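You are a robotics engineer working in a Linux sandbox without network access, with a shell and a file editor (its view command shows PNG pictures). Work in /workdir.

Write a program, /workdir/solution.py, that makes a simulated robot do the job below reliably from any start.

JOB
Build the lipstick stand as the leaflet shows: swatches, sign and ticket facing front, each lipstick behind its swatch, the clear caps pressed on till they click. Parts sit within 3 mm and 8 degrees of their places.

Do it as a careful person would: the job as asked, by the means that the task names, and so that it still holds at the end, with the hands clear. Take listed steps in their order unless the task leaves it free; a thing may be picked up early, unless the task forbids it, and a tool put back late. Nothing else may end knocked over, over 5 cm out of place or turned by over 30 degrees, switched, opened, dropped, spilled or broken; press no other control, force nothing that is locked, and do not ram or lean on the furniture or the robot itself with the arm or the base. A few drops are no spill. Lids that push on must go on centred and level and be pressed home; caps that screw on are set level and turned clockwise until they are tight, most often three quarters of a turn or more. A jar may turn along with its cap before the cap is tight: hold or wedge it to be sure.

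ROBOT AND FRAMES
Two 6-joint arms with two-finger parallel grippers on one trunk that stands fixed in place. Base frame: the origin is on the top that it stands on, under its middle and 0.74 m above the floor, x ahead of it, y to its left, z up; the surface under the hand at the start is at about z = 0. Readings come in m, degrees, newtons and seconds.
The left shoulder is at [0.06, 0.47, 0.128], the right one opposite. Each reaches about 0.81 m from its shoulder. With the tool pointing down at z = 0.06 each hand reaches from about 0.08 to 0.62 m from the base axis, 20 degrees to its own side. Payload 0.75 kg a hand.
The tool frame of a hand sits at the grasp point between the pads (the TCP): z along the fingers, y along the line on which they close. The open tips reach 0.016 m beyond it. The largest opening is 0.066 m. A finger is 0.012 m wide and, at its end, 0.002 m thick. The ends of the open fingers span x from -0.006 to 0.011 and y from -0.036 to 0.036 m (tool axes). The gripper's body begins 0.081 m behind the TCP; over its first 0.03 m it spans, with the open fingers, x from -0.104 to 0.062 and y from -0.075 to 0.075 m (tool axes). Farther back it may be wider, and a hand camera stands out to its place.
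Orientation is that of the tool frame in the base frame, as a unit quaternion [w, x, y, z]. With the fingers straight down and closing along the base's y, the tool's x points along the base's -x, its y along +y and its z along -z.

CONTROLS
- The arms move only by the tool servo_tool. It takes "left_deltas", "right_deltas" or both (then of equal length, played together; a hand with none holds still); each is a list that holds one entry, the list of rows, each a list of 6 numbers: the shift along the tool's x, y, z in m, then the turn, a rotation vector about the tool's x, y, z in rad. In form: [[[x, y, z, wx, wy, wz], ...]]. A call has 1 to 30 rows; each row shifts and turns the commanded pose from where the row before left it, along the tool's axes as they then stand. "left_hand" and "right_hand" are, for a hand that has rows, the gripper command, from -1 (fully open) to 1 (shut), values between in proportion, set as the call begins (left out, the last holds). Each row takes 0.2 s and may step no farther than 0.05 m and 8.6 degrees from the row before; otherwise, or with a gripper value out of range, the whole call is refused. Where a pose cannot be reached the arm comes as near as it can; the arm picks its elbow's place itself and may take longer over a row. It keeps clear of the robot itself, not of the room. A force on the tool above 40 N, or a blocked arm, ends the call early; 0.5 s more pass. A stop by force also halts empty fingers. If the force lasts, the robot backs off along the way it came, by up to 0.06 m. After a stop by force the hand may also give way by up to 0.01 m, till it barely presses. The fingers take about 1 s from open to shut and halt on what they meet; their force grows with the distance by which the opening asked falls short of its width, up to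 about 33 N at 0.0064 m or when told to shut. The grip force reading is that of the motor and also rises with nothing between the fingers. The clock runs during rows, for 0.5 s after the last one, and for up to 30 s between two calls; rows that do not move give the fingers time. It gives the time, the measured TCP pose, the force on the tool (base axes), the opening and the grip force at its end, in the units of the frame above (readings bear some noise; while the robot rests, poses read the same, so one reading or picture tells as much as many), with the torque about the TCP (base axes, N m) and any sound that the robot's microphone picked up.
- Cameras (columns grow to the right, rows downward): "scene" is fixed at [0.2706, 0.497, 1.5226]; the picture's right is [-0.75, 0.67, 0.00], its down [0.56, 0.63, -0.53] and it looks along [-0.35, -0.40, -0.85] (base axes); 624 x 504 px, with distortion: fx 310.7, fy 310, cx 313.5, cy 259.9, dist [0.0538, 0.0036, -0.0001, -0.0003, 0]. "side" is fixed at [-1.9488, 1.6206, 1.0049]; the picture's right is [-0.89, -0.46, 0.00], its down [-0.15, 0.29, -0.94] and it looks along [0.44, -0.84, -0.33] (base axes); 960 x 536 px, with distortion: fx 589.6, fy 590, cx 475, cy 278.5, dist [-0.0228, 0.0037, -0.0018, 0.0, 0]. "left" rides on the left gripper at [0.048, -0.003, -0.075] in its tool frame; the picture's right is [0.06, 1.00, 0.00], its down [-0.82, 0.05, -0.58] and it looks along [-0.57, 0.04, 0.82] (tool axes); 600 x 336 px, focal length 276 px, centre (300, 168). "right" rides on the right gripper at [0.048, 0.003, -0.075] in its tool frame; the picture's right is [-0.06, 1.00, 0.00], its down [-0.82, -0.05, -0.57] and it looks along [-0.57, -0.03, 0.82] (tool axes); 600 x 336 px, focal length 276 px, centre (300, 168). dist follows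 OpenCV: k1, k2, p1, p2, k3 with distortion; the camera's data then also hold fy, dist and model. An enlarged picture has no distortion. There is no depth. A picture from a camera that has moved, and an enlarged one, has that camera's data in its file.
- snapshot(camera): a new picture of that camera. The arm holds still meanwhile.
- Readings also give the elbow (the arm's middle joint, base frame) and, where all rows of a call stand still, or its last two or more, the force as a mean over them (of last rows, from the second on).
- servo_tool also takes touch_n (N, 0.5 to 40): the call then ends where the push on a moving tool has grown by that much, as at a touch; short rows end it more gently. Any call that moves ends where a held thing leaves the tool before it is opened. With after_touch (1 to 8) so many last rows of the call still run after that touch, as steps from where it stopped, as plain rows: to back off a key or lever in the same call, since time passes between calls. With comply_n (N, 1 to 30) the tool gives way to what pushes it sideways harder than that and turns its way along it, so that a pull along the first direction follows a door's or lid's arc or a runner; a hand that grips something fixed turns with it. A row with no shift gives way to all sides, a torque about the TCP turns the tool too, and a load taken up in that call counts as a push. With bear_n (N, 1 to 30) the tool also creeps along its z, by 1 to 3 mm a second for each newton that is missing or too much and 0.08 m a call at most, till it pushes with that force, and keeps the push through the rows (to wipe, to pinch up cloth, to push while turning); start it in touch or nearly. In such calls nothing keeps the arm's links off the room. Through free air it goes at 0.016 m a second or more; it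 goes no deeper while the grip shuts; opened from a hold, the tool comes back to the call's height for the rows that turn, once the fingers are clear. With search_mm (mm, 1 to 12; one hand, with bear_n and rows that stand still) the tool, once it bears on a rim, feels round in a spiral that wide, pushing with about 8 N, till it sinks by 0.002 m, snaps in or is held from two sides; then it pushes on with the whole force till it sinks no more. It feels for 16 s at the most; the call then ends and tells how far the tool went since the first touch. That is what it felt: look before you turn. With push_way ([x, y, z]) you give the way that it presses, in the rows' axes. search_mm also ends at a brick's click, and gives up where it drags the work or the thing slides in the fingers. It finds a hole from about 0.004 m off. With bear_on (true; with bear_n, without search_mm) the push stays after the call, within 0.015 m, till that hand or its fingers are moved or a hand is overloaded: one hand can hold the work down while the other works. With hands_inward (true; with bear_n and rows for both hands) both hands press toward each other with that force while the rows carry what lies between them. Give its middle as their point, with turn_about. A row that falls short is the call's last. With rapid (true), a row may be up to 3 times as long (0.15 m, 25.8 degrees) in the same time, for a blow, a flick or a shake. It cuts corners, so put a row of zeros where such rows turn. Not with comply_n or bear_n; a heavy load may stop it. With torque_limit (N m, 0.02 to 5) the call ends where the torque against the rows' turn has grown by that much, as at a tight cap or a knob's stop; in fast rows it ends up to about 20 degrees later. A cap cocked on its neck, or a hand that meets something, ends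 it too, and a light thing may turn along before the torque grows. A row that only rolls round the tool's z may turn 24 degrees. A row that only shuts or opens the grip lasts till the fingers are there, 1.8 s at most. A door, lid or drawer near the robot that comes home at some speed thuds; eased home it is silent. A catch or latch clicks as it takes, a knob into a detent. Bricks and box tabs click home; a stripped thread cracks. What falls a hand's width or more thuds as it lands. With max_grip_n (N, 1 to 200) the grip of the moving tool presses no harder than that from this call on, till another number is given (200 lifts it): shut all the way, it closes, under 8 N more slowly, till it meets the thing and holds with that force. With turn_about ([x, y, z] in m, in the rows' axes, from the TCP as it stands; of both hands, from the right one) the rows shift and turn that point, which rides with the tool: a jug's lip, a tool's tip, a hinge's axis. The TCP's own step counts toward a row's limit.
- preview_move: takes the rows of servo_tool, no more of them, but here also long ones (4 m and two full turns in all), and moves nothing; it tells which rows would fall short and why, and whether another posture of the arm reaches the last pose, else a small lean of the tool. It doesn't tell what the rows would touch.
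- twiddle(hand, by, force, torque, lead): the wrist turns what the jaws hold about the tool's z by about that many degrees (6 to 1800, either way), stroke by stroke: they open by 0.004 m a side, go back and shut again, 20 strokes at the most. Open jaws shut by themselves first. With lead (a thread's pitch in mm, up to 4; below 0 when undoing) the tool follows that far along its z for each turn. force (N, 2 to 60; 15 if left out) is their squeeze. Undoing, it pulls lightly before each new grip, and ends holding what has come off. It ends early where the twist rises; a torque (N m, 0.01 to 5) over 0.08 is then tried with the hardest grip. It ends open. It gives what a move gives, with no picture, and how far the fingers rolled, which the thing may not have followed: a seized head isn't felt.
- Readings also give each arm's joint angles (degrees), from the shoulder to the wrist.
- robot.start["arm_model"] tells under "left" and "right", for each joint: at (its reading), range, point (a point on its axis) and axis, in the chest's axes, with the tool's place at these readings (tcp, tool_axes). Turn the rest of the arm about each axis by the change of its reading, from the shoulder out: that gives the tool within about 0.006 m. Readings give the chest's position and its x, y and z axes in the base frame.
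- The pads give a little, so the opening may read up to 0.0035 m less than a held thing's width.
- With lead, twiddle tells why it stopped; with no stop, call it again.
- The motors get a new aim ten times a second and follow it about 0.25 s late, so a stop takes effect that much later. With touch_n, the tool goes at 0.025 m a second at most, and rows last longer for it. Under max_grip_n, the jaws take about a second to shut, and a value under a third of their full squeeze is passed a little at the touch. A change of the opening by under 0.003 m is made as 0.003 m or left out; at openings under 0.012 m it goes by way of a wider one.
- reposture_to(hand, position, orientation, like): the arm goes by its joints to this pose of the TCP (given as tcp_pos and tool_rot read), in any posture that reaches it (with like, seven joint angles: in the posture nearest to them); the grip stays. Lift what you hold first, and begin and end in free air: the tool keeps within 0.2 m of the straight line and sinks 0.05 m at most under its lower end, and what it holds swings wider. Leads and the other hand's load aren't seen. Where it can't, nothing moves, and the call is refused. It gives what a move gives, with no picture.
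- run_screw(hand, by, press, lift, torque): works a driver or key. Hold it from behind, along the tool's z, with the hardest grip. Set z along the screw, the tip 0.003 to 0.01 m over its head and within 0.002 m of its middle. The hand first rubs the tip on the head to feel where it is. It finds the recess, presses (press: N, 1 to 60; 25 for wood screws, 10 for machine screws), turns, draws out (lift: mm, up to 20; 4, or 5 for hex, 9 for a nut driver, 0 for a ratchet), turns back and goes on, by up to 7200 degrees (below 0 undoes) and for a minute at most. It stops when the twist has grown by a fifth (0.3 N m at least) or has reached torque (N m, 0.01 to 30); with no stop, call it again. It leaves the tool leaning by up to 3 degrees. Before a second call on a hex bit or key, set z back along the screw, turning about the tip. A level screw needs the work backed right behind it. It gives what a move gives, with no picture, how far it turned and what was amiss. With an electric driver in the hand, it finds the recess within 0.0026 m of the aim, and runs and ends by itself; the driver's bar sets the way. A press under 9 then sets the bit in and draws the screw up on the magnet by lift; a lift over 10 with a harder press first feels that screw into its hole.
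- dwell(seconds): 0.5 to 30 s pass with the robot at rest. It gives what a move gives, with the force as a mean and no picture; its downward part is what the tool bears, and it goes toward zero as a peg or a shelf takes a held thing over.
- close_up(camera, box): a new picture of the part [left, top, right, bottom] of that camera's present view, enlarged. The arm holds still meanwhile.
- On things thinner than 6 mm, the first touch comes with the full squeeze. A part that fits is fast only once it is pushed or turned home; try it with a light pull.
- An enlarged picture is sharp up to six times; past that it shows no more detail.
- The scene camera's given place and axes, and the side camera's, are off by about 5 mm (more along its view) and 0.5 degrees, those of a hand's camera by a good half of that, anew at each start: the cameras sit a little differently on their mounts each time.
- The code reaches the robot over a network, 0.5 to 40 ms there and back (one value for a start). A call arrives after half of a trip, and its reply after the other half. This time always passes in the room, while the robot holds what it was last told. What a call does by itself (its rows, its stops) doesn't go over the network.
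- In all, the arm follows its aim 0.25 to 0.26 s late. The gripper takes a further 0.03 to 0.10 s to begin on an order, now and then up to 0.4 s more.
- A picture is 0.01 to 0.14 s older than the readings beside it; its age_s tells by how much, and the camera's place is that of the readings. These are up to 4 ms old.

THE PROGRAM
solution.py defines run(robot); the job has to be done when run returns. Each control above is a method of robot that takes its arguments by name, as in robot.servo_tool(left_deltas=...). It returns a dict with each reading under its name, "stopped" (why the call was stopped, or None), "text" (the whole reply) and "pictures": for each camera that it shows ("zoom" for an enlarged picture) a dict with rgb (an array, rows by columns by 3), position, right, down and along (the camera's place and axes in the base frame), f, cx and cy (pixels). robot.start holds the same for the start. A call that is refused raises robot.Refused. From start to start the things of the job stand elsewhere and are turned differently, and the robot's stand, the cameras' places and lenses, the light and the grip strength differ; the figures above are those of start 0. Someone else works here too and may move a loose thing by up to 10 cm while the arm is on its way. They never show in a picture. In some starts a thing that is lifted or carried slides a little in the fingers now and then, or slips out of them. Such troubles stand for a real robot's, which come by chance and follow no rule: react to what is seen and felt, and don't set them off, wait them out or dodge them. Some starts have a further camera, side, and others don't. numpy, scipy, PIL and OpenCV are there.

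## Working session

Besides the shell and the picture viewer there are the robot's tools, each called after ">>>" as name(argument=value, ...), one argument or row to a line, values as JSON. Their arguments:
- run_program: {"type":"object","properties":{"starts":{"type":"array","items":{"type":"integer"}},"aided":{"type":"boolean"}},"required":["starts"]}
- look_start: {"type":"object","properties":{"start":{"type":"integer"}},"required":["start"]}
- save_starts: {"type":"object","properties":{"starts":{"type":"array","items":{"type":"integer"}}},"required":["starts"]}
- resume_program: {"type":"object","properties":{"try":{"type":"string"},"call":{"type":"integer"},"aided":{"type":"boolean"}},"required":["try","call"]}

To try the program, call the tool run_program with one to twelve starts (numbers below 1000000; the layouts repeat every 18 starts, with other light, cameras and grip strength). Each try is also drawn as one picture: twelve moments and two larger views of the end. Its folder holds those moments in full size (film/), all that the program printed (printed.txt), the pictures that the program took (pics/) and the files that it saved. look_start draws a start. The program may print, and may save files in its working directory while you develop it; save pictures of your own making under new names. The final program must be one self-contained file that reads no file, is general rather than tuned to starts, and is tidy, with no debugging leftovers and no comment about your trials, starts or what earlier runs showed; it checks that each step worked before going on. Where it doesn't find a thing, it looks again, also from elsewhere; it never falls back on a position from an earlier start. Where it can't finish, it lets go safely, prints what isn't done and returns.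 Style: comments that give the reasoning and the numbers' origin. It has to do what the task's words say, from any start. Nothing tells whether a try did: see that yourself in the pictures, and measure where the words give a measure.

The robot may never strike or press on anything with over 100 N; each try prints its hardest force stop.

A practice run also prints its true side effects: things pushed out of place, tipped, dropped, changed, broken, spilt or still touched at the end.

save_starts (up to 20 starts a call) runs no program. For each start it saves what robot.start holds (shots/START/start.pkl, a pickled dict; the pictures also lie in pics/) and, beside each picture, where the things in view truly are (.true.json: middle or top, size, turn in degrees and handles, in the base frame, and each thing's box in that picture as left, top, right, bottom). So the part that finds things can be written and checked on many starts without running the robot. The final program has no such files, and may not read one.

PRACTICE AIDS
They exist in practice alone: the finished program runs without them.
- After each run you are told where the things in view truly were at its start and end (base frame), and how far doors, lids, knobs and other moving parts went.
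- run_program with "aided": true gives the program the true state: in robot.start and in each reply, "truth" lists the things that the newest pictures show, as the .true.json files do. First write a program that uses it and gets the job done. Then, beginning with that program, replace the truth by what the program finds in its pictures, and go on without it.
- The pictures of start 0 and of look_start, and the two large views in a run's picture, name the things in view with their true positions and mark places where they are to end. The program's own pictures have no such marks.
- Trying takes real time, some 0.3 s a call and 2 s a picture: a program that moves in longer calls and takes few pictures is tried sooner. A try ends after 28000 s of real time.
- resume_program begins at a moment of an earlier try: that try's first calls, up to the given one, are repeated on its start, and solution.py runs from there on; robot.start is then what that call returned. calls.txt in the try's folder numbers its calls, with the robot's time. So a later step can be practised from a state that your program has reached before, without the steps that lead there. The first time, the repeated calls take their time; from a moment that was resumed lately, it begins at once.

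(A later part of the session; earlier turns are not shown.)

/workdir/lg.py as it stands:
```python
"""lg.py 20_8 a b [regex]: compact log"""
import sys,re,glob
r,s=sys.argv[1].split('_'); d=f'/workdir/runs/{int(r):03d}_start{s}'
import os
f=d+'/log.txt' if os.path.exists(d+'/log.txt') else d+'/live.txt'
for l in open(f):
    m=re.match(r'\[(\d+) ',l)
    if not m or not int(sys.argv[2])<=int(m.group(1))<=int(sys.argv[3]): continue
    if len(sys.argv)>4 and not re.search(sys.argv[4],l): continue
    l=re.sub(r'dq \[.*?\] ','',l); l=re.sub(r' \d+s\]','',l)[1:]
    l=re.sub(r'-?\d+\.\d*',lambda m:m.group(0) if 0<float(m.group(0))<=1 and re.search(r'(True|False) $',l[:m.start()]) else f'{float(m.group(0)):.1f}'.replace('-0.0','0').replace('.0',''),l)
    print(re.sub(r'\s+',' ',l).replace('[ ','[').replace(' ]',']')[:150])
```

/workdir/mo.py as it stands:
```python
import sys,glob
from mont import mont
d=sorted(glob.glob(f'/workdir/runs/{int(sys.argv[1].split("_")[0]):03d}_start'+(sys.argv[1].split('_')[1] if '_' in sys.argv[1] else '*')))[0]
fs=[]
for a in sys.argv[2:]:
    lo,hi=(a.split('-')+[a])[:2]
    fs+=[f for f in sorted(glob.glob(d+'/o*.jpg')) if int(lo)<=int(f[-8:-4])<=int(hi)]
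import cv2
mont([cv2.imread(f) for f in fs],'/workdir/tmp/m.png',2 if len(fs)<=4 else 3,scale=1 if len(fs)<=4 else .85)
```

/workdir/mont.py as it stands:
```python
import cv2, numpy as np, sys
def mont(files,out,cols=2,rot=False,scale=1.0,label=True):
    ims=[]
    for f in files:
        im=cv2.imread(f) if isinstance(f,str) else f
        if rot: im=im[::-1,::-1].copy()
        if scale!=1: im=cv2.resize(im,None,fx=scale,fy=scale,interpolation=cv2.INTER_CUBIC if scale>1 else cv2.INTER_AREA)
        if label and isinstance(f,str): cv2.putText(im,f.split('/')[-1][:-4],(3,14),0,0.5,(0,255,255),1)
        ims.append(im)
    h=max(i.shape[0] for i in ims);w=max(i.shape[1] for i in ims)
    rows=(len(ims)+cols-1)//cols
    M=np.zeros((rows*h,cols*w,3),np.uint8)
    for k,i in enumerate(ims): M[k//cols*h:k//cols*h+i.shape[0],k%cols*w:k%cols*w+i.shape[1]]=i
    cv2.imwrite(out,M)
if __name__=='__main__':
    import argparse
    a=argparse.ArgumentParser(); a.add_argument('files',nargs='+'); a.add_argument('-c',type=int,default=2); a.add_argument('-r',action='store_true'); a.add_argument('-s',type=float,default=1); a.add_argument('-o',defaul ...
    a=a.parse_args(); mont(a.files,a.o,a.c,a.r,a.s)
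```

>>> run_program(
  starts=[93,111,129,147,165,51,52,53,54,55],
  aided=true,
)

```text
start 93: the program ran to its end; ended at 1884 s after 1157 calls; force stops 0; side effects: none; picture: runs/037_start93/film.png
truly, at the start (base frame, m): lipstick stand plinth middle [0.312, 0.002, 0.011], turned -93.0 degrees; stepped side panel middle [0.341, 0.26, 0.066], turned -90.0 degrees; stepped side panel middle [0.341, 0.2, 0.066], turned -90.0 degrees; pale swatch bar middle [0.331, -0.303, 0.008], turned -96.0 degrees; dark swatch bar middle [0.42, -0.267, 0.008], turned -104.0 degrees; header sign middle [0.453, 0.28, 0.047], turned -90.0 degrees; price ticket middle [0.336, 0.34, 0.028], turned -90.0 degrees; white swab cup middle [0.102, 0.098, 0.021], turned -81.0 degrees; grey swab cup middle [0.187, 0.217, 0.021], turned -96.0 degrees; beige lipstick middle [0.156, -0.282, 0.034], turned -55.0 degrees; pink lipstick middle [0.178, -0.1, 0.034], turned -101.0 degrees; orange lipstick middle [0.208, -0.442, 0.034], turned -109.0 degrees; red lipstick middle [0.279, -0.167, 0.034], turned -125.0 degrees; purple lipstick middle [0.253, -0.284, 0.034], turned -87.0 degrees; lipstick cap middle [0.223, -0.221, 0.022], turned -81.0 degrees; sponge applicator middle [0.266, 0.498, 0.013], turned -90.0 degrees
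truly, at the end (base frame, m): lipstick stand plinth middle [0.312, 0.002, 0.011], turned -93.0 degrees; stepped side panel middle [0.342, 0.086, 0.07], turned -93.0 degrees; stepped side panel middle [0.334, -0.084, 0.07], turned -93.0 degrees; pale swatch bar middle [0.305, 0.003, 0.046], turned -93.0 degrees; dark swatch bar middle [0.346, 0.001, 0.086], turned -93.0 degrees; header sign middle [0.38, -0.002, 0.145], turned -93.0 degrees; price ticket middle [0.247, 0.005, 0.032], turned -93.0 degrees; white swab cup middle [0.258, 0.079, 0.035], turned 66.0 degrees; grey swab cup middle [0.25, -0.069, 0.035], turned 23.0 degrees; beige lipstick middle [0.307, 0.051, 0.076], turned -177.0 degrees; pink lipstick middle [0.305, 0.004, 0.076], turned -58.0 degrees; orange lipstick middle [0.303, -0.043, 0.076], turned 97.0 degrees; red lipstick middle [0.349, 0.048, 0.116], turned 158.0 degrees; purple lipstick middle [0.346, 0.0, 0.116], turned -179.0 degrees; brown lipstick middle [0.344, -0.047, 0.116], turned 110.0 degrees; lipstick cap middle [0.346, 0.0, 0.136], turned 158.0 degrees
[73] LYING cap [ 187.17 -357.08]
Setback at the sign: the sign has turned in the fingers.
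[634] ENDS [-0.78 -0.62  0.04] [ 0.79  0.61 -0.03] 8 10
[634] forced wrong
Setback at the cap of the front middle lipstick: the right arm fell short.
Setback at the cap of the front right lipstick: the cap doesn't go into its place.
0+H 1+H 2+H 3+H 4++-+h+--+---h!+++H 5+H 6+H 7+H 8+H 9+H 10xxxxxxx--+H 11++H(12) 12++H(16) 13++H(12) 14++H(16) 15!xxx++H(12) 16M---h---h---h---h!++H(12) 17+H 18+H 19+H 405MB cpu 205
calls 1157 pics 200 3416s

start 111: the program ran to its end; ended at 1347 s after 786 calls; force stops 0; side effects: none; picture: runs/037_start111/film.png
truly, at the start (base frame, m): lipstick stand plinth middle [0.312, 0.002, 0.011], turned -93.0 degrees; stepped side panel middle [0.341, 0.26, 0.066], turned -90.0 degrees; stepped side panel middle [0.341, 0.2, 0.066], turned -90.0 degrees; pale swatch bar middle [0.331, -0.303, 0.008], turned -96.0 degrees; dark swatch bar middle [0.42, -0.267, 0.008], turned -104.0 degrees; header sign middle [0.453, 0.28, 0.047], turned -90.0 degrees; price ticket middle [0.336, 0.34, 0.028], turned -90.0 degrees; white swab cup middle [0.102, 0.098, 0.021], turned -81.0 degrees; grey swab cup middle [0.187, 0.217, 0.021], turned -96.0 degrees; beige lipstick middle [0.156, -0.282, 0.034], turned -55.0 degrees; pink lipstick middle [0.178, -0.1, 0.034], turned -101.0 degrees; orange lipstick middle [0.208, -0.443, 0.034], turned -109.0 degrees; red lipstick middle [0.279, -0.168, 0.034], turned -125.0 degrees; purple lipstick middle [0.252, -0.284, 0.034], turned -87.0 degrees; brown lipstick middle [0.17, -0.194, 0.034], turned -97.0 degrees; lipstick cap middle [0.341, -0.167, 0.022], turned -126.0 degrees
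truly, at the end (base frame, m): lipstick stand plinth middle [0.312, 0.002, 0.011], turned -93.0 degrees; stepped side panel middle [0.342, 0.086, 0.07], turned -93.0 degrees; stepped side panel middle [0.333, -0.084, 0.07], turned -93.0 degrees; pale swatch bar middle [0.304, 0.003, 0.046], turned -93.0 degrees; dark swatch bar middle [0.346, 0.001, 0.086], turned -93.0 degrees; header sign middle [0.379, -0.001, 0.145], turned -93.0 degrees; price ticket middle [0.246, 0.006, 0.032], turned -93.0 degrees; white swab cup middle [0.259, 0.079, 0.035], turned 65.0 degrees; grey swab cup middle [0.251, -0.069, 0.035], turned 21.0 degrees; beige lipstick middle [0.307, 0.05, 0.076], turned -179.0 degrees; pink lipstick middle [0.304, 0.004, 0.076], turned -43.0 degrees; orange lipstick middle [0.302, -0.043, 0.076], turned 99.0 degrees; red lipstick middle [0.349, 0.048, 0.116], turned 157.0 degrees; purple lipstick middle [0.346, 0.001, 0.116], turned 166.0 degrees; brown lipstick middle [0.344, -0.046, 0.116], turned 110.0 degrees; lipstick cap middle [0.307, 0.05, 0.096], turned 136.0 degrees
[67] LYING cap [ 150.52 -382.86]
[440] ENDS [ 0.81  0.59 -0.02] [ 0.81  0.59 -0.02] 9 10
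Setback at the cap of the front middle lipstick: the right arm fell short.
Setback at the cap of the front right lipstick: the right arm fell short.
0+H 1+H 2+H 3+H 4+++H 5+H 6+H 7+H 8+H 9+H 10xxxxxxx+H 11++H(12) 12+-+H(20) 13++H(12) 14++H(16) 15!++H(12) 16x!xx++H(24) 17+H 18+H 19+H 300MB cpu 143
calls 786 pics 154 2214s

start 129: the program ran to its end; ended at 1720 s after 1074 calls; force stops 0; side effects: none; picture: runs/037_start129/film.png
truly, at the start (base frame, m): lipstick stand plinth middle [0.312, 0.002, 0.011], turned -93.0 degrees; stepped side panel middle [0.341, 0.26, 0.066], turned -90.0 degrees; stepped side panel middle [0.341, 0.2, 0.066], turned -90.0 degrees; pale swatch bar middle [0.331, -0.303, 0.008], turned -96.0 degrees; dark swatch bar middle [0.42, -0.267, 0.008], turned -104.0 degrees; header sign middle [0.453, 0.28, 0.047], turned -90.0 degrees; price ticket middle [0.336, 0.34, 0.028], turned -90.0 degrees; white swab cup middle [0.102, 0.098, 0.021], turned -81.0 degrees; grey swab cup middle [0.187, 0.217, 0.021], turned -96.0 degrees; beige lipstick middle [0.156, -0.282, 0.034], turned -55.0 degrees; pink lipstick middle [0.178, -0.1, 0.034], turned -101.0 degrees; orange lipstick middle [0.208, -0.443, 0.034], turned -109.0 degrees; red lipstick middle [0.279, -0.168, 0.034], turned -125.0 degrees; purple lipstick middle [0.252, -0.284, 0.034], turned -87.0 degrees; brown lipstick middle [0.17, -0.194, 0.034], turned -97.0 degrees; lipstick cap middle [0.341, -0.167, 0.022], turned -126.0 degrees
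truly, at the end (base frame, m): lipstick stand plinth middle [0.312, 0.002, 0.011], turned -93.0 degrees; stepped side panel middle [0.342, 0.085, 0.07], turned -93.0 degrees; stepped side panel middle [0.333, -0.085, 0.07], turned -93.0 degrees; pale swatch bar middle [0.305, 0.003, 0.046], turned -93.0 degrees; dark swatch bar middle [0.347, -0.001, 0.086], turned -93.0 degrees; header sign middle [0.38, -0.001, 0.145], turned -93.0 degrees; price ticket middle [0.247, 0.006, 0.032], turned -93.0 degrees; white swab cup middle [0.259, 0.08, 0.035], turned 67.0 degrees; grey swab cup middle [0.25, -0.071, 0.035], turned 23.0 degrees; beige lipstick middle [0.307, 0.05, 0.076], turned -179.0 degrees; pink lipstick middle [0.305, 0.003, 0.076], turned -44.0 degrees; orange lipstick middle [0.303, -0.044, 0.076], turned 100.0 degrees; red lipstick middle [0.349, 0.047, 0.116], turned 157.0 degrees; purple lipstick middle [0.347, -0.001, 0.116], turned -178.0 degrees; brown lipstick middle [0.344, -0.048, 0.116], turned 112.0 degrees; lipstick cap middle [0.307, 0.05, 0.096], turned 137.0 degrees
[74] LYING cap [ 189.4  -357.57]
[549] ENDS [-0.8  -0.6   0.01] [ 0.8   0.6  -0.01] 9 10
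[549] forced wrong
Setback at the cap of the front right lipstick: the cap doesn't go into its place.
0+H 1+H 2+h+H 3+H 4+---h++-+H 5+H 6+H 7+H 8+H 9--+H 10xxxxx+H 11++H(12) 12++H(12) 13++H(8) 14++H(16) 15x++H(16) 16M---h---h---h---h!++H(20) 17+H 18+H 19+H 400MB cpu 165
calls 1074 pics 182 3049s

start 147: the program ran to its end; ended at 991 s after 595 calls; force stops 0; side effects: none; picture: runs/037_start147/film.png
truly, at the start (base frame, m): lipstick stand plinth middle [0.312, 0.002, 0.011], turned -93.0 degrees; stepped side panel middle [0.341, 0.26, 0.066], turned -90.0 degrees; stepped side panel middle [0.341, 0.2, 0.066], turned -90.0 degrees; pale swatch bar middle [0.331, -0.303, 0.008], turned -96.0 degrees; dark swatch bar middle [0.42, -0.267, 0.008], turned -104.0 degrees; header sign middle [0.453, 0.28, 0.047], turned -90.0 degrees; price ticket middle [0.336, 0.34, 0.028], turned -90.0 degrees; white swab cup middle [0.102, 0.098, 0.021], turned -81.0 degrees; grey swab cup middle [0.187, 0.217, 0.021], turned -96.0 degrees; beige lipstick middle [0.156, -0.282, 0.034], turned -55.0 degrees; pink lipstick middle [0.178, -0.1, 0.034], turned -101.0 degrees; orange lipstick middle [0.208, -0.443, 0.034], turned -109.0 degrees; red lipstick middle [0.279, -0.168, 0.034], turned -125.0 degrees; purple lipstick middle [0.252, -0.284, 0.034], turned -87.0 degrees; brown lipstick middle [0.17, -0.194, 0.034], turned -97.0 degrees; lipstick cap middle [0.341, -0.167, 0.022], turned -126.0 degrees
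truly, at the end (base frame, m): lipstick stand plinth middle [0.312, 0.002, 0.011], turned -93.0 degrees; stepped side panel middle [0.342, 0.086, 0.07], turned -93.0 degrees; stepped side panel middle [0.334, -0.084, 0.07], turned -93.0 degrees; pale swatch bar middle [0.305, 0.003, 0.046], turned -93.0 degrees; dark swatch bar middle [0.347, 0.001, 0.086], turned -93.0 degrees; header sign middle [0.379, -0.002, 0.145], turned -93.0 degrees; price ticket middle [0.336, 0.34, 0.028], turned -90.0 degrees; white swab cup middle [0.102, 0.098, 0.021], turned -81.0 degrees; grey swab cup middle [0.187, 0.217, 0.021], turned -96.0 degrees; beige lipstick middle [0.307, 0.05, 0.076], turned -180.0 degrees; pink lipstick middle [0.305, 0.003, 0.076], turned -46.0 degrees; orange lipstick middle [0.303, -0.044, 0.076], turned 99.0 degrees; red lipstick middle [0.349, 0.048, 0.116], turned 158.0 degrees; purple lipstick middle [0.346, 0.001, 0.116], turned 166.0 degrees; brown lipstick middle [0.345, -0.046, 0.116], turned 126.0 degrees; lipstick cap middle [0.345, -0.046, 0.136], turned 131.0 degrees
[68] LYING cap [ 155.83 -385.36]
[435] ENDS [ 0.81  0.58 -0.03] [ 0.81  0.58 -0.02] 9 10
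Setback at the cap of the front middle lipstick: the right arm fell short.
Setback at the cap of the front middle lipstick: the right arm fell short.
Setback at the cap of the front middle lipstick: the right arm fell short.
Setback at the cap of the front middle lipstick: the right arm fell short.
Setback at the cap of the front middle lipstick: the right arm fell short.
Setback at the cap of the front middle lipstick: the right arm fell short.
Setback at the cap of the front middle lipstick: the right arm fell short.
Setback at the cap of the front middle lipstick: the right arm fell short.
s(aims)
    ~~~~~~~~~~~~~~^^^^^^
  File "solution.py", line 1018, in play_aims
    self.check(self.cell.call("servo_tool", **{self.hand + "_deltas": [rows[k:k + 30]]}))
    ~~~~~~~~~~^^^^^^^^^^^^^^^^^^^^^^^^^^^^^^^^^^^^^^^^^^^^^^^^^^^^^^^^^^^^^^^^^^^^^^^^^^^
  File "solution.py", line 992, in check
    raise HeldBack(f"the {self.hand} arm fell short")
<run_path>.HeldBack: the right arm fell short

0+H 1+H 2+H 3+H 4+++H 5+H 6+H 7+H 8+H 9+H 10xxxxxx+H 11++H(20)S 12++H(16) 13++H(16) 14++H(12) 15!!!!!!! 297MB cpu 109
calls 595 pics 121 1517s

start 165: the program ran to its end; ended at 1174 s after 758 calls; force stops 1, the hardest at 45 N; side effects: none; picture: runs/037_start165/film.png
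truly, at the start (base frame, m): lipstick stand plinth middle [0.312, 0.002, 0.011], turned -93.0 degrees; stepped side panel middle [0.341, 0.26, 0.066], turned -90.0 degrees; stepped side panel middle [0.341, 0.2, 0.066], turned -90.0 degrees; pale swatch bar middle [0.331, -0.303, 0.008], turned -96.0 degrees; dark swatch bar middle [0.42, -0.267, 0.008], turned -104.0 degrees; header sign middle [0.453, 0.28, 0.047], turned -90.0 degrees; price ticket middle [0.336, 0.34, 0.028], turned -90.0 degrees; white swab cup middle [0.102, 0.098, 0.021], turned -81.0 degrees; grey swab cup middle [0.187, 0.217, 0.021], turned -96.0 degrees; beige lipstick middle [0.156, -0.282, 0.034], turned -55.0 degrees; pink lipstick middle [0.178, -0.1, 0.034], turned -101.0 degrees; orange lipstick middle [0.208, -0.442, 0.034], turned -109.0 degrees; red lipstick middle [0.279, -0.167, 0.034], turned -125.0 degrees; purple lipstick middle [0.253, -0.284, 0.034], turned -87.0 degrees; brown lipstick middle [0.17, -0.194, 0.034], turned -97.0 degrees; lipstick cap middle [0.342, -0.167, 0.022], turned -126.0 degrees
truly, at the end (base frame, m): lipstick stand plinth middle [0.312, 0.002, 0.011], turned -93.0 degrees; stepped side panel middle [0.342, 0.086, 0.07], turned -93.0 degrees; stepped side panel middle [0.333, -0.084, 0.07], turned -93.0 degrees; pale swatch bar middle [0.305, 0.003, 0.046], turned -93.0 degrees; dark swatch bar middle [0.347, 0.001, 0.086], turned -93.0 degrees; header sign middle [0.38, -0.002, 0.145], turned -93.0 degrees; price ticket middle [0.336, 0.34, 0.028], turned -90.0 degrees; white swab cup middle [0.102, 0.098, 0.021], turned -81.0 degrees; grey swab cup middle [0.187, 0.217, 0.021], turned -96.0 degrees; beige lipstick middle [0.307, 0.05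, 0.076], turned -177.0 degrees; pink lipstick middle [0.305, 0.004, 0.076], turned -44.0 degrees; orange lipstick middle [0.303, -0.043, 0.076], turned 99.0 degrees; red lipstick middle [0.349, 0.048, 0.116], turned 157.0 degrees; purple lipstick middle [0.346, 0.001, 0.116], turned -178.0 degrees; brown lipstick middle [0.344, -0.046, 0.116], turned 113.0 degrees; lipstick cap middle [0.349, 0.048, 0.136], turned 156.0 degrees
[69] LYING cap [ 153.89 -382.09]
[69] LYING cap [322.46 393.97]
[509] ENDS [ 0.8   0.59 -0.02] [ 0.8   0.6  -0.02] 9 10
[514] ENDS [ 0.04 -1.   -0.06] [-0.01  1.    0.06] 6 7
Setback at the cap of the front left lipstick: the right arm was stopped in row 6 (right hand): the force on the tool passed its limit at 45 N (the readings are from after the stop); the commanded pose is now the measured one.
Setback at the cap of the front right lipstick: no hand can take the cap of the front right lipstick to its place.
Setback at the cap of the front right lipstick: no hand can take the cap of the front right lipstick to its place.
Setback at the cap of the front right lipstick: no hand can take the cap of the front right lipstick to its place.
Setback at the cap of the front right lipstick: no hand can take the cap of the front right lipstick to its place.
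Setback at the cap of the front right lipstick: no hand can take the cap of the front right lipstick to its place.
Setback at the cap of the front right lipstick: no hand can take the cap of the front right lipstick to its place.
Setback at the cap of the front right lipstick: no hand can take the cap of the front right lipstick to its place.
Setback at the cap of the front right lipstick: no hand can take the cap of the front right lipstick to its place.
n.py", line 2217, in persist
    return action(seat) if seat else action()
           ~~~~~~^^^^^^
  File "solution.py", line 2182, in fill
    arm = arm or self.fetch(seat)
                 ~~~~~~~~~~^^^^^^
  File "solution.py", line 2170, in fetch
    raise Stuck(f"no hand can take the {seat.name} to its place")
<run_path>.Stuck: no hand can take the cap of the front right lipstick to its place

0+H 1+H 2+H 3+H 4+-+---h+++H 5+H 6+H 7+H 8+H 9-+H 10xxxxx+H 11++H(12) 12+--+H(24) 13+-+H(16) 14x!x++H(20) 15++H(20) 16M!M!M!M!M!M!M!M 425MB cpu 213
calls 758 pics 132 1956s

start 51: the program ran to its end; ended at 1500 s after 996 calls; force stops 0; side effects: none; picture: runs/037_start51/film.png
truly, at the start (base frame, m): lipstick stand plinth middle [0.28, -0.031, 0.011], turned -82.0 degrees; stepped side panel middle [0.341, 0.21, 0.066], turned -90.0 degrees; stepped side panel middle [0.341, 0.15, 0.066], turned -90.0 degrees; pale swatch bar middle [0.372, -0.299, 0.008], turned -93.0 degrees; dark swatch bar middle [0.457, -0.296, 0.008], turned -89.0 degrees; header sign middle [0.453, 0.23, 0.047], turned -90.0 degrees; price ticket middle [0.336, 0.29, 0.028], turned -90.0 degrees; white swab cup middle [0.188, 0.127, 0.021], turned -89.0 degrees; grey swab cup middle [0.211, 0.207, 0.021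], turned -78.0 degrees; beige lipstick middle [0.298, -0.336, 0.034], turned -89.0 degrees; pink lipstick middle [0.32, -0.198, 0.034], turned -94.0 degrees; orange lipstick middle [0.26, -0.482, 0.034], turned -128.0 degrees; red lipstick middle [0.172, -0.262, 0.034], turned -98.0 degrees; purple lipstick middle [0.255, -0.435, 0.034], turned -119.0 degrees; brown lipstick middle [0.272, -0.213, 0.034], turned -80.0 degrees; lipstick cap middle [0.289, -0.281, 0.022], turned -68.0 degrees
truly, at the end (base frame, m): lipstick stand plinth middle [0.28, -0.03, 0.011], turned -82.0 degrees; stepped side panel middle [0.293, 0.058, 0.07], turned -82.0 degrees; stepped side panel middle [0.316, -0.111, 0.07], turned -82.0 degrees; pale swatch bar middle [0.272, -0.031, 0.046], turned -82.0 degrees; dark swatch bar middle [0.313, -0.025, 0.086], turned -82.0 degrees; header sign middle [0.346, -0.022, 0.145], turned -82.0 degrees; price ticket middle [0.214, -0.039, 0.032], turned -82.0 degrees; white swab cup middle [0.212, 0.036, 0.035], turned -171.0 degrees; grey swab cup middle [0.232, -0.112, 0.035], turned 51.0 degrees; beige lipstick middle [0.265, 0.016, 0.076], turned -171.0 degrees; pink lipstick middle [0.272, -0.03, 0.076], turned 168.0 degrees; orange lipstick middle [0.278, -0.078, 0.076], turned 30.0 degrees; red lipstick middle [0.307, 0.021, 0.116], turned -32.0 degrees; purple lipstick middle [0.313, -0.025, 0.116], turned 24.0 degrees; brown lipstick middle [0.32, -0.071, 0.116], turned 4.0 degrees; lipstick cap middle [0.272, -0.03, 0.096], turned 134.0 degrees
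0+H 1+H 2+H 3--+H 4+---h+--+---h+++H 5-+H 6+H 7--+H 8+H 9+H 10-+H 11+-+H(20) 12++H(16) 13++H(16) 14++H(16) 15++H(16) 16++H(16) 17+H 18+H 19+H 310MB cpu 137
calls 996 pics 157 2440s

start 52: the program ran to its end; ended at 1584 s after 1056 calls; force stops 0; side effects: none; picture: runs/037_start52/film.png
truly, at the start (base frame, m): lipstick stand plinth middle [0.279, -0.006, 0.011], turned -94.0 degrees; stepped side panel middle [0.341, 0.21, 0.066], turned -90.0 degrees; stepped side panel middle [0.341, 0.15, 0.066], turned -90.0 degrees; pale swatch bar middle [0.369, -0.297, 0.008], turned -88.0 degrees; dark swatch bar middle [0.435, -0.322, 0.008], turned -85.0 degrees; header sign middle [0.453, 0.23, 0.047], turned -90.0 degrees; price ticket middle [0.336, 0.29, 0.028], turned -90.0 degrees; white swab cup middle [0.197, 0.154, 0.021], turned -58.0 degrees; grey swab cup middle [0.175, 0.233, 0.021], turned -103.0 degrees; beige lipstick middle [0.315, -0.294, 0.034], turned -94.0 degrees; pink lipstick middle [0.195, -0.149, 0.034], turned -94.0 degrees; orange lipstick middle [0.138, -0.373, 0.034], turned -72.0 degrees; red lipstick middle [0.27, -0.177, 0.034], turned -67.0 degrees; purple lipstick middle [0.268, -0.373, 0.034], turned -83.0 degrees; brown lipstick middle [0.159, -0.291, 0.034], turned -105.0 degrees; sponge applicator middle [0.266, 0.448, 0.013], turned -90.0 degrees
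truly, at the end (base frame, m): lipstick stand plinth middle [0.279, -0.006, 0.011], turned -93.0 degrees; stepped side panel middle [0.309, 0.077, 0.07], turned -93.0 degrees; stepped side panel middle [0.299, -0.092, 0.07], turned -93.0 degrees; pale swatch bar middle [0.271, -0.006, 0.046], turned -93.0 degrees; dark swatch bar middle [0.312, -0.008, 0.086], turned -94.0 degrees; header sign middle [0.346, -0.01, 0.145], turned -94.0 degrees; price ticket middle [0.213, -0.003, 0.032], turned -93.0 degrees; white swab cup middle [0.226, 0.072, 0.035], turned 74.0 degrees; grey swab cup middle [0.217, -0.078, 0.035], turned 13.0 degrees; beige lipstick middle [0.273, 0.04, 0.076], turned 173.0 degrees; pink lipstick middle [0.271, -0.007, 0.076], turned -39.0 degrees; orange lipstick middle [0.268, -0.053, 0.076], turned 90.0 degrees; red lipstick middle [0.315, 0.04, 0.116], turned -161.0 degrees; purple lipstick middle [0.312, -0.008, 0.116], turned -175.0 degrees; brown lipstick middle [0.309, -0.054, 0.116], turned 117.0 degrees; lipstick cap middle [0.273, 0.04, 0.096], turned 145.0 degrees
0+H 1+H 2+H 3+H 4+-+-+h++---h++---h+++H 5+H 6+H 7+H 8+H 9+H 10xxxxxxxxM+H 11++H(20) 12+-+H(16) 13++H(12) 14+--+H(12) 15++H(12) 16++H(16) 17+H 18+H 19+H 343MB cpu 174
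calls 1056 pics 163 2822s

start 53: the program ran to its end; ended at 1319 s after 808 calls; force stops 0; side effects: none; picture: runs/037_start53/film.png
truly, at the start (base frame, m): lipstick stand plinth middle [0.291, -0.037, 0.011], turned -90.0 degrees; stepped side panel middle [0.341, 0.21, 0.066], turned -90.0 degrees; stepped side panel middle [0.341, 0.15, 0.066], turned -90.0 degrees; pale swatch bar middle [0.345, -0.292, 0.008], turned -91.0 degrees; dark swatch bar middle [0.43, -0.343, 0.008], turned -96.0 degrees; header sign middle [0.453, 0.23, 0.047], turned -90.0 degrees; price ticket middle [0.336, 0.29, 0.028], turned -90.0 degrees; white swab cup middle [0.177, 0.121, 0.021], turned -83.0 degrees; grey swab cup middle [0.203, 0.218, 0.021], turned -99.0 degrees; beige lipstick middle [0.283, -0.352, 0.034], turned -87.0 degrees; pink lipstick middle [0.284, -0.183, 0.034], turned -108.0 degrees; orange lipstick middle [0.148, -0.358, 0.034], turned -78.0 degrees; red lipstick middle [0.179, -0.14, 0.034], turned -86.0 degrees; purple lipstick middle [0.275, -0.407, 0.034], turned -55.0 degrees; brown lipstick middle [0.27, -0.262, 0.034], turned -101.0 degrees; eye brush middle [0.266, 0.492, 0.013], turned -90.0 degrees
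truly, at the end (base frame, m): lipstick stand plinth middle [0.291, -0.036, 0.011], turned -90.0 degrees; stepped side panel middle [0.317, -0.121, 0.07], turned -90.0 degrees; stepped side panel middle [0.316, 0.049, 0.07], turned -90.0 degrees; pale swatch bar middle [0.283, -0.036, 0.046], turned -90.0 degrees; dark swatch bar middle [0.325, -0.035, 0.086], turned -90.0 degrees; header sign middle [0.358, -0.036, 0.145], turned -90.0 degrees; price ticket middle [0.225, -0.036, 0.032], turned -90.0 degrees; white swab cup middle [0.233, 0.039, 0.035], turned 52.0 degrees; grey swab cup middle [0.233, -0.111, 0.035], turned 6.0 degrees; beige lipstick middle [0.283, 0.011, 0.076], turned -177.0 degrees; pink lipstick middle [0.282, -0.036, 0.076], turned 161.0 degrees; orange lipstick middle [0.283, -0.083, 0.076], turned -3.0 degrees; red lipstick middle [0.325, 0.012, 0.116], turned -43.0 degrees; purple lipstick middle [0.325, -0.036, 0.116], turned 66.0 degrees; brown lipstick middle [0.326, -0.083, 0.116], turned -12.0 degrees; lipstick cap middle [0.282, -0.036, 0.096], turned 152.0 degrees
0+H 1+H 2+H 3+H 4+++H 5+H 6+H 7+H 8+H 9-+H 10xxxx+H 11++H(16) 12++H(12) 13+-+H(20) 14++H(8) 15+--+H(12) 16+-+H(16) 17+H 18+H 19+H 304MB cpu 141
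calls 808 pics 150 2064s

start 54: the program ran to its end; ended at 1363 s after 876 calls; force stops 0; side effects: none; picture: runs/037_start54/film.png
truly, at the start (base frame, m): lipstick stand plinth middle [0.27, 0.021, 0.011], turned -85.0 degrees; stepped side panel middle [0.291, 0.26, 0.066], turned -90.0 degrees; stepped side panel middle [0.291, 0.2, 0.066], turned -90.0 degrees; pale swatch bar middle [0.289, -0.251, 0.008], turned -79.0 degrees; dark swatch bar middle [0.406, -0.226, 0.008], turned -92.0 degrees; header sign middle [0.403, 0.28, 0.047], turned -90.0 degrees; price ticket middle [0.286, 0.34, 0.028], turned -90.0 degrees; white swab cup middle [0.087, 0.207, 0.021], turned -65.0 degrees; grey swab cup middle [0.174, 0.249, 0.021], turned -62.0 degrees; beige lipstick middle [0.222, -0.291, 0.034], turned -93.0 degrees; pink lipstick middle [0.127, -0.089, 0.034], turned -63.0 degrees; orange lipstick middle [0.239, -0.43, 0.034], turned -120.0 degrees; red lipstick middle [0.1, -0.174, 0.034], turned -66.0 degrees; purple lipstick middle [0.097, -0.287, 0.034], turned -126.0 degrees; brown lipstick middle [0.218, -0.234, 0.034], turned -88.0 degrees; lipstick stand leaflet middle [0.551, -0.194, 0.133], turned -92.0 degrees
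truly, at the end (base frame, m): lipstick stand plinth middle [0.27, 0.021, 0.011], turned -85.0 degrees; stepped side panel middle [0.303, -0.061, 0.07], turned -85.0 degrees; stepped side panel middle [0.287, 0.109, 0.07], turned -85.0 degrees; pale swatch bar middle [0.261, 0.022, 0.046], turned -85.0 degrees; dark swatch bar middle [0.303, 0.025, 0.086], turned -85.0 degrees; header sign middle [0.337, 0.028, 0.145], turned -85.0 degrees; price ticket middle [0.204, 0.015, 0.032], turned -85.0 degrees; white swab cup middle [0.204, 0.091, 0.035], turned 105.0 degrees; grey swab cup middle [0.219, -0.059, 0.035], turned -116.0 degrees; beige lipstick middle [0.257, 0.069, 0.076], turned 2.0 degrees; pink lipstick middle [0.261, 0.022, 0.076], turned -177.0 degrees; orange lipstick middle [0.266, -0.025, 0.076], turned 20.0 degrees; red lipstick middle [0.299, 0.072, 0.116], turned 163.0 degrees; purple lipstick middle [0.303, 0.025, 0.116], turned -30.0 degrees; brown lipstick middle [0.307, -0.021, 0.116], turned 6.0 degrees; lipstick cap middle [0.257, 0.069, 0.096], turned -13.0 degrees
Setback at the pale bar: the bar isn't where it was.
0+H 1+H 2!+H 3+H 4+++H 5+H 6+H 7+H 8+H 9+H 10+H 11++H(20) 12+-+H(16) 13+--+H(16) 14++H(16) 15++H(16) 16x++H(20) 17--+H 18+H 19+H 316MB cpu 123
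calls 876 pics 157 2239s

start 55: the program ran to its end; ended at 1337 s after 841 calls; force stops 0; side effects: none; picture: runs/037_start55/film.png
truly, at the start (base frame, m): lipstick stand plinth middle [0.287, -0.028, 0.011], turned -68.0 degrees; stepped side panel middle [0.341, 0.21, 0.066], turned -90.0 degrees; stepped side panel middle [0.341, 0.15, 0.066], turned -90.0 degrees; pale swatch bar middle [0.343, -0.294, 0.008], turned -76.0 degrees; dark swatch bar middle [0.423, -0.308, 0.008], turned -89.0 degrees; header sign middle [0.453, 0.23, 0.047], turned -90.0 degrees; price ticket middle [0.336, 0.29, 0.028], turned -90.0 degrees; white swab cup middle [0.118, 0.055, 0.021], turned -85.0 degrees; grey swab cup middle [0.202, 0.276, 0.021], turned -106.0 degrees; beige lipstick middle [0.168, -0.26, 0.034], turned -60.0 degrees; pink lipstick middle [0.271, -0.192, 0.034], turned -83.0 degrees; orange lipstick middle [0.348, -0.465, 0.034], turned -91.0 degrees; red lipstick middle [0.168, -0.193, 0.034], turned -93.0 degrees; purple lipstick middle [0.251, -0.38, 0.034], turned -102.0 degrees; brown lipstick middle [0.259, -0.332, 0.034], turned -95.0 degrees; sponge applicator middle [0.266, 0.448, 0.013], turned -90.0 degrees
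truly, at the end (base frame, m): lipstick stand plinth middle [0.287, -0.028, 0.011], turned -68.0 degrees; stepped side panel middle [0.279, 0.06, 0.07], turned -68.0 degrees; stepped side panel middle [0.342, -0.097, 0.07], turned -68.0 degrees; pale swatch bar middle [0.279, -0.03, 0.046], turned -68.0 degrees; dark swatch bar middle [0.318, -0.015, 0.086], turned -68.0 degrees; header sign middle [0.349, -0.004, 0.145], turned -68.0 degrees; price ticket middle [0.225, -0.053, 0.032], turned -68.0 degrees; white swab cup middle [0.205, 0.02, 0.035], turned -168.0 degrees; grey swab cup middle [0.261, -0.12, 0.035], turned 3.0 degrees; beige lipstick middle [0.262, 0.013, 0.076], turned -175.0 degrees; pink lipstick middle [0.279, -0.03, 0.076], turned 149.0 degrees; orange lipstick middle [0.297, -0.074, 0.076], turned 22.0 degrees; red lipstick middle [0.301, 0.029, 0.116], turned -175.0 degrees; purple lipstick middle [0.318, -0.015, 0.116], turned 54.0 degrees; brown lipstick middle [0.336, -0.058, 0.116], turned -165.0 degrees; lipstick cap middle [0.279, -0.03, 0.096], turned 114.0 degrees
0+H 1+H 2+H 3+H 4+++H 5+H 6-+H 7+H 8+H 9+H 10+H 11++H(12) 12+-+H(12) 13++H(12) 14+-+H(8) 15++H(12) 16xxx+-+H(16) 17+H 18+H 19+H 309MB cpu 123
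calls 841 pics 150 2071s
```

```bash
cd /workdir && python lg.py 37_147 0 9999 'STEP 15' && python lg.py 37_147 555 600 | grep -v best_views | cut -c1-200 | head -70; grep -m3 TEXT runs/037_start147/log.txt
```

```text
573 STEP 15 cap of the front middle lipstick 
557 settle right 5 calls [-0.1 -0.2 0.8] 
558 peck right 3 mm [0.8 0 -2.1] F [-2.9, -7.2, -0.6] w=19.7 
558 PECK True 
559 slide right 3 mm [1.9 -1.4 0.3] F [5, 15.8, 1.6] w=19.7 
564 settle right 5 calls [0.2 -0.3 -0.4] 
565 peck right 3 mm [0 0.2 -0.2] F [-1.4, -4.7, 1.6] w=19.7 
565 PECK True 
566 slide right 6 mm [0.5 0.9 1.2] F [2.8, 7, 10.6] w=19.7 
566 seat error cap 1.3 0.2 0.6 
566 HOME True 
567 press 4 mm [0.1 -0.3 0] F [1.8, 8.2, 12.6] w=19.7 
568 press 8 mm [0 -0.5 0] F [-0.7, -0.7, 10] w=19.7 
569 SOUND heard: snap 
569 TEXT heard: snap 
569 press 12 mm [-0.3 -0.5 -1] F [-0.3, 0.8, 16.7] w=19.7 
571 grip right 30.7 -> 30.7 0 
572 slide right 7 mm [0.4 1 -0.7] F [0.5, 2.3, -4.1] w=30.7 
573 track right f=722 lipstick True 1.00 n=58 z=0.7 [0.2 -0.1 0.4 0 -0.1 0] 
573 track right f=722 cap True 1.00 n=96 z=0.5 [-0.1 -0.4 -0.2 0 0 0] 
573 seat error cap 0.5 -1.2 0.6 
573 DONE 14 ++H(12) 
573 STEP 15 cap of the front middle lipstick 
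574 choose cap [103.7 -329.5 0] right toolz [0.5 0 -0.9] toolx [-0.9 0 -0.5] w=21 spin 180 t=1.4 
575 grip right 39 -> 38.6 0 
577 follow_chain right 36 mm [-4 1 -2.7] F [1.3, -0.1, 3.8] w=38.6 
578 track right f=661 cap True 0.98 n=147 z=0.3 [0.1 0 -0.1 0 0 0] 
579 slide right 4 mm [-1.1 0.5 -0.3] F [0.9, 0.1, 3.5] w=38.6 
579 settle right 0 calls [-1.2 0.5 -0.2 -1.1 0.5 -0.3] 
580 track right f=603 cap True 0.92 n=147 z=1.4 [-0.3 -0.2 -0.2 0 0 0] 
581 TEXT right hand out of reach, approached as far as the arm can: row 6 (row 6: the arm would meet the robot's body; short by 0 m and 0 degrees) 
581 TROUBLE cap of the front middle lipstick the right arm fell short 
582 grip right 38.6 -> 38.6 0 
583 TEXT right hand out of reach, approached as far as the arm can: row 1 (row 1: the arm would meet the robot's body; short by 0 m and 1 degrees) 
583 TROUBLE cap of the front middle lipstick the right arm fell short 
584 grip right 38.6 -> 38.6 0.1 
585 TEXT right hand out of reach, approached as far as the arm can: row 1 (row 1: the arm would meet the robot's body; short by 0 m and 1 degrees) 
585 TROUBLE cap of the front middle lipstick the right arm fell short 
586 grip right 38.6 -> 38.6 0 
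587 TEXT right hand out of reach, approached as far as the arm can: row 1 (row 1: the arm would meet the robot's body; short by 0 m and 1 degrees) 
587 TROUBLE cap of the front middle lipstick the right arm fell short 
588 grip right 38.6 -> 38.6 0.1 
589 TEXT right hand out of reach, approached as far as the arm can: row 1 (row 1: the arm would meet the robot's body; short by 0 m and 1 degrees) 
589 TROUBLE cap of the front middle lipstick the right arm fell short 
590 grip right 38.6 -> 38.6 0.1 
591 TEXT right hand out of reach, approached as far as the arm can: row 1 (row 1: the arm would meet the robot's body; short by 0 m and 1 degrees) 
591 TROUBLE cap of the front middle lipstick the right arm fell short 
592 grip right 38.6 -> 38.6 0.1 
593 TEXT right hand out of reach, approached as far as the arm can: row 1 (row 1: the arm would meet the robot's body; short by 0 m and 0 degrees) 
593 TROUBLE cap of the front middle lipstick the right arm fell short 
594 grip right 38.6 -> 38.6 0 
595 TEXT right hand out of reach, approached as far as the arm can: row 1 (row 1: the arm would meet the robot's body; short by 0 m and 1 degrees) 
595 Traceback (most recent call last): 
[464 810s] TEXT heard: snap
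[494 849s] TEXT heard: snap
[525 895s] TEXT heard: snap
```

```bash
cd /workdir && python lg.py 37_165 0 9999 'try_at|STEP 1[1-9]|TROUBLE|STOP|strike|SURVEYED|choose cap|MOVE|moved' | head -70
```

```text
19 try_at plinth True [319.9 17.5] -95 lean 0 [1] 3 
53 try_at bar True [336 -299.7] -95 lean 0 [0.9] 8 
53 try_at bar True [425.3 -262.9] -104 lean 0 [1] 8 
53 try_at sign False [295.9 358.5] -69 lean 0 [0.5 0.5 0.4] 0 
53 try_at sign False [316.5 362.9] -81 lean 0 [0.5 0.4 0.4] 0 
53 try_at sign True [448.1 283.4] -84 lean 0 [0.8 0.9] 5 
53 try_at panel True [341.6 202.8] -89 lean 0 [0.9] 8 
55 try_at panel True [341.5 263.4] -88 lean 0 [0.8 0.9] 7 closer 1 n=220 
55 try_at ticket True [337 342.4] -90 lean 0 [0.9] 4 
57 try_at cup True [188.6 218.7] -1 lean 0 [0.8 0.8 0.8 0.8] 9 closer 1 n=106 
60 try_at cup True [104.6 99.3] -0 lean 0 [0.8 0.8 0.8 0.8] 9 closer 1 n=106 
60 try_at lipstick True [181.7 -98.6] -1 lean 0 [1] 8 
60 try_at lipstick True [161.2 -279.9] -1 lean 0 [0.9] 6 
60 try_at lipstick True [174.5 -191.9] -2 lean 0 [1] 7 
60 try_at lipstick True [257.6 -282.3] -0 lean 0 [1] 8 
60 try_at lipstick True [214.8 -440.2] -0 lean 0 [0.9] 6 
60 try_at lipstick True [282.9 -165.1] 1 lean 0 [1] 8 
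62 try_at cap False [213.8 -306.6] 1 lean 0 [0.7 0.7 0.8 0.7] 0 closer 0.5 n=27 
62 try_at cap True [101 -325.6] 1 lean 0 [0.7 0.7 0.7 0.7] 7 
65 try_at cap True [226.9 -218.3] 1 lean 0 [0.7 0.7 0.7 0.7] 9 closer 0.9 n=146 
67 try_at cap True [223.5 -169.9] -1 lean 0 [0.8 0.8 0.8 0.8] 9 closer 0.8 n=147 
67 try_at cap True [346.3 -163.8] 0 lean 0 [0.8 0.8 0.8 0.8] 8 
67 try_at cap False [482.8 214.6] -0 lean 0 [] 0 
67 try_at cap False [484.3 194.4] 2 lean 0 [0.4 0.4] 0 
67 try_at cap False [487.5 234.8] -1 lean 0 [] 0 
67 try_at cap False [224.1 -457.8] 0 lean 0 [0.4] 0 
67 try_at cap False [481.8 308.1] 0 lean 0 [] 0 
67 try_at cap False [477.2 213.4] -1 lean 0 [] 0 
67 try_at cap False [232.9 -295.5] 1 lean 0 [0.3] 0 
67 try_at cap False [461.7 194.7] -0 lean 0 [] 0 
67 try_at cap False [165.2 -210.5] 2 lean 0 [0.3] 0 
67 try_at cap False [499 250.9] 0 lean 0 [0.4 0.5] 0 
67 try_at cap False [223.3 -320.9] 0 lean 0 [0.3] 0 
67 try_at cap False [150.5 -297.6] 1 lean 0 [0.3] 0 
67 try_at cap False [243.5 -165.2] 1 lean 0 [0.3] 0 
67 try_at cap False [245.5 -208.1] -0 lean 0 [0.3] 0 
67 try_at cap False [202.9 195.5] 0 lean 0 [0.4] 0 
69 try_at cap True [153.9 -382.1] 127 lean 90 [0.8 0.8 0.7 0.8] 9 closer 0.9 n=87 
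69 try_at cap False [300 352.9] 173 lean 90 [0.5 0.4 0.5] 0 
69 try_at cap False [471.9 246.5] 1 lean 90 [] 0 
69 try_at cap False [296.9 351.7] -171 lean 90 [0.5 0.5 0.5] 0 
69 try_at cap False [361.1 352.1] -178 lean 90 [0.4 0.4] 0 
69 try_at cap False [360.6 352.2] -179 lean 90 [0.4 0.4] 0 
69 try_at cap False [310.5 352.7] 179 lean 90 [0.5 0.5 0.5] 0 
69 try_at cap False [463.2 214.1] -2 lean 90 [] 0 
69 try_at cap False [479.8 246.8] 2 lean 90 [] 0 
69 try_at cap False [309.6 394.1] -0 lean 90 [0.5 0.5 0.6] 0 
69 try_at cap False [360.3 364.1] -0 lean 90 [0.4 0.5 0.5] 0 
69 try_at cap False [291 393.9] 8 lean 90 [0.5 0.5 0.5] 0 
69 try_at cap False [468.6 204.8] -180 lean 90 [] 0 
69 try_at cap False [470.1 205.3] -178 lean 90 [] 0 
69 try_at cap False [329.1 186] -91 lean 90 [] 0 
69 try_at cap False [363.2 322.7] -179 lean 90 [0.4 0.4] 0 
69 try_at cap False [361.9 322.3] 179 lean 90 [0.4 0.4] 0 
69 try_at cap False [288.7 179.6] 96 lean 90 [] 0 
69 try_at cap False [464.4 226.4] -3 lean 90 [] 0 
69 try_at cap False [357.8 394.6] 7 lean 90 [0.4 0.4 0.4] 0 
69 try_at cap True [322.5 394] 7 lean 90 [0.6 0.5 0.6 0.6] 6 
69 SURVEYED missing [] 
506 STEP 11 cap of the back left lipstick 
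515 choose cap [346.3 -164.4 0] right toolz [0.5 0 -0.9] toolx [-0.9 0 -0.5] w=21 spin 120 t=1.7 
559 STEP 12 cap of the back middle lipstick 
560 choose cap [227.8 -218.3 0] right toolz [0.3 0 -0.9] toolx [-0.9 0 -0.3] w=21 spin 150 t=1 
615 STEP 13 cap of the back right lipstick 
616 choose cap [223.8 -169.7 0] right toolz [0.3 0 -0.9] toolx [-0.9 0 -0.3] w=21 spin 150 t=1.1 
664 STEP 14 cap of the front left lipstick 
666 choose cap [153.3 -381.9 10.3] right toolz [0.8 0 -0.6] toolx [-0.6 0 -0.8] w=21 spin -90 t=1.3 
673 STOP stopped in row 6 (right hand): the force on the tool passed its limit at 45 N (the readings are from after the stop); the commanded pose is n
673 TROUBLE cap of the front left lipstick the right arm was stopped in row 6 (right hand): the force on the tool passed its limit at 45 N (the readin
677 choose cap [101.3 -325.5 0] right toolz [0.5 0 -0.9] toolx [-0.9 0 -0.5] w=21 spin -165 t=1.3 
```

```bash
cd /workdir && python lg.py 37_165 662 682 | grep -v best_views | cut -c1-200; python lg.py 37_165 700 760 'STEP|choose|MAY|MOVE|moved|track' | head -24;  python mo.py 37_165 509 514 669-672 678-679
```

```text
662 grip right 30.5 -> 30.4 0 
663 slide right 6 mm [-0.1 0.7 0.6] F [2.2, 1.3, -3.8] w=30.4 
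664 track right f=716 lipstick True 0.95 n=56 z=0.6 [0 0.3 0.6 0.2 0 0] 
664 track right f=716 cap True 1.00 n=96 z=0.4 [0.2 0.2 -0.1 -0.2 0.1 0] 
664 seat error cap 0.4 -1.4 0.2 
664 DONE 13 +-+H(16) 
664 STEP 14 cap of the front left lipstick 
665 MAY NOT 
666 choose cap [153.3 -381.9 10.3] right toolz [0.8 0 -0.6] toolx [-0.6 0 -0.8] w=21 spin -90 t=1.3 
667 grip right 39 -> 39.3 0 
668 follow_chain right 18 mm [0.5 -1.7 1.9] F [1.1, 0.9, 2.9] w=39.3 
669 track right f=694 cap True 0.88 n=148 z=0.8 [0.1 -0.3 -0.2 -0.2 -0.1 0] 
670 slide right 4 mm [-1.3 -0.7 1.6] F [0.9, 0.3, 2.4] w=39.3 
671 settle right 1 calls [-1.3 -0.8 0 -1.3 -0.8 0.1] 
672 track right f=582 cap True 0.80 n=148 z=0.9 [0 -0.1 -0.1 0 0 0] 
673 STOP stopped in row 6 (right hand): the force on the tool passed its limit at 45 N (the readings are from after the stop); the commanded pose is n
673 TROUBLE cap of the front left lipstick the right arm was stopped in row 6 (right hand): the force on the tool passed its limit at 45 N (the readin
674 grip right 39.6 -> 39.6 1.2 
675 slide right 4 mm [0.9 -1.2 -1.7] F [-0.3, 0.4, -5.8] w=39.3 
676 MAY NOT 
677 choose cap [101.3 -325.5 0] right toolz [0.5 0 -0.9] toolx [-0.9 0 -0.5] w=21 spin -165 t=1.3 
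679 follow_chain left 17 mm [0.7 0.1 1.2] F [5.7, -1.7, 3.5] w=65.9 
680 grip right 39 -> 39.3 0 
719 track right f=671 lipstick True 0.98 n=56 z=0.6 [0 -0.2 0.2 -0.2 -0.1 0] 
719 track right f=671 cap True 0.98 n=112 z=1.4 [0.3 1 0.1 0.1 -0.2 0] 
719 STEP 15 cap of the front middle lipstick 
720 choose cap [153.3 -382 10.2] right toolz [0.9 0 -0.5] toolx [-0.5 0 -0.9] w=21 spin 0 t=1.1 
723 track right f=681 cap True 0.84 n=148 z=0.7 [0 -0.1 -0.3 0 0.1 0] 
725 track right f=586 cap True 0.91 n=148 z=0.8 [-0.1 0.1 0.2 0 -0.1 0] 
737 track right f=439 lipstick False 0 n=0 z=0 [0 0 0 0 0 0] 
737 track right f=439 cap True 0.96 n=114 z=0.6 [-0.3 0 -0.4 0 0.2 0] 
739 track left f=638 lipstick True 0.98 n=56 z=0.8 [-0.3 0.1 0.2 0 -0.2 -0.1] 
739 track left f=638 cap True 0.94 n=96 z=1.1 [0.4 -0.1 -0.1 -0.1 -0.8 -0.1] 
741 track left f=652 lipstick True 1.00 n=42 z=0.9 [0.4 0.5 0 0 0 0.1] 
741 track left f=652 cap True 0.93 n=94 z=1 [0.3 0.1 0.3 0 -0.2 0] 
758 track right f=630 lipstick True 0.98 n=44 z=2.2 [-1 1.1 0.6 0.2 0.1 0.1] 
758 track right f=630 cap True 0.93 n=96 z=0.8 [0.3 -0.4 0.2 -0.1 0.3 0] 
758 STEP 16 cap of the front right lipstick 
758 choose NONE 
758 choose NONE 
758 choose NONE 
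758 MOVE_ASIDE cap 
758 moved False [345.7 362.5 4.2] [0 1 0.1] t=11 
758 choose NONE 
758 choose NONE 
758 choose NONE 
758 choose NONE 
```

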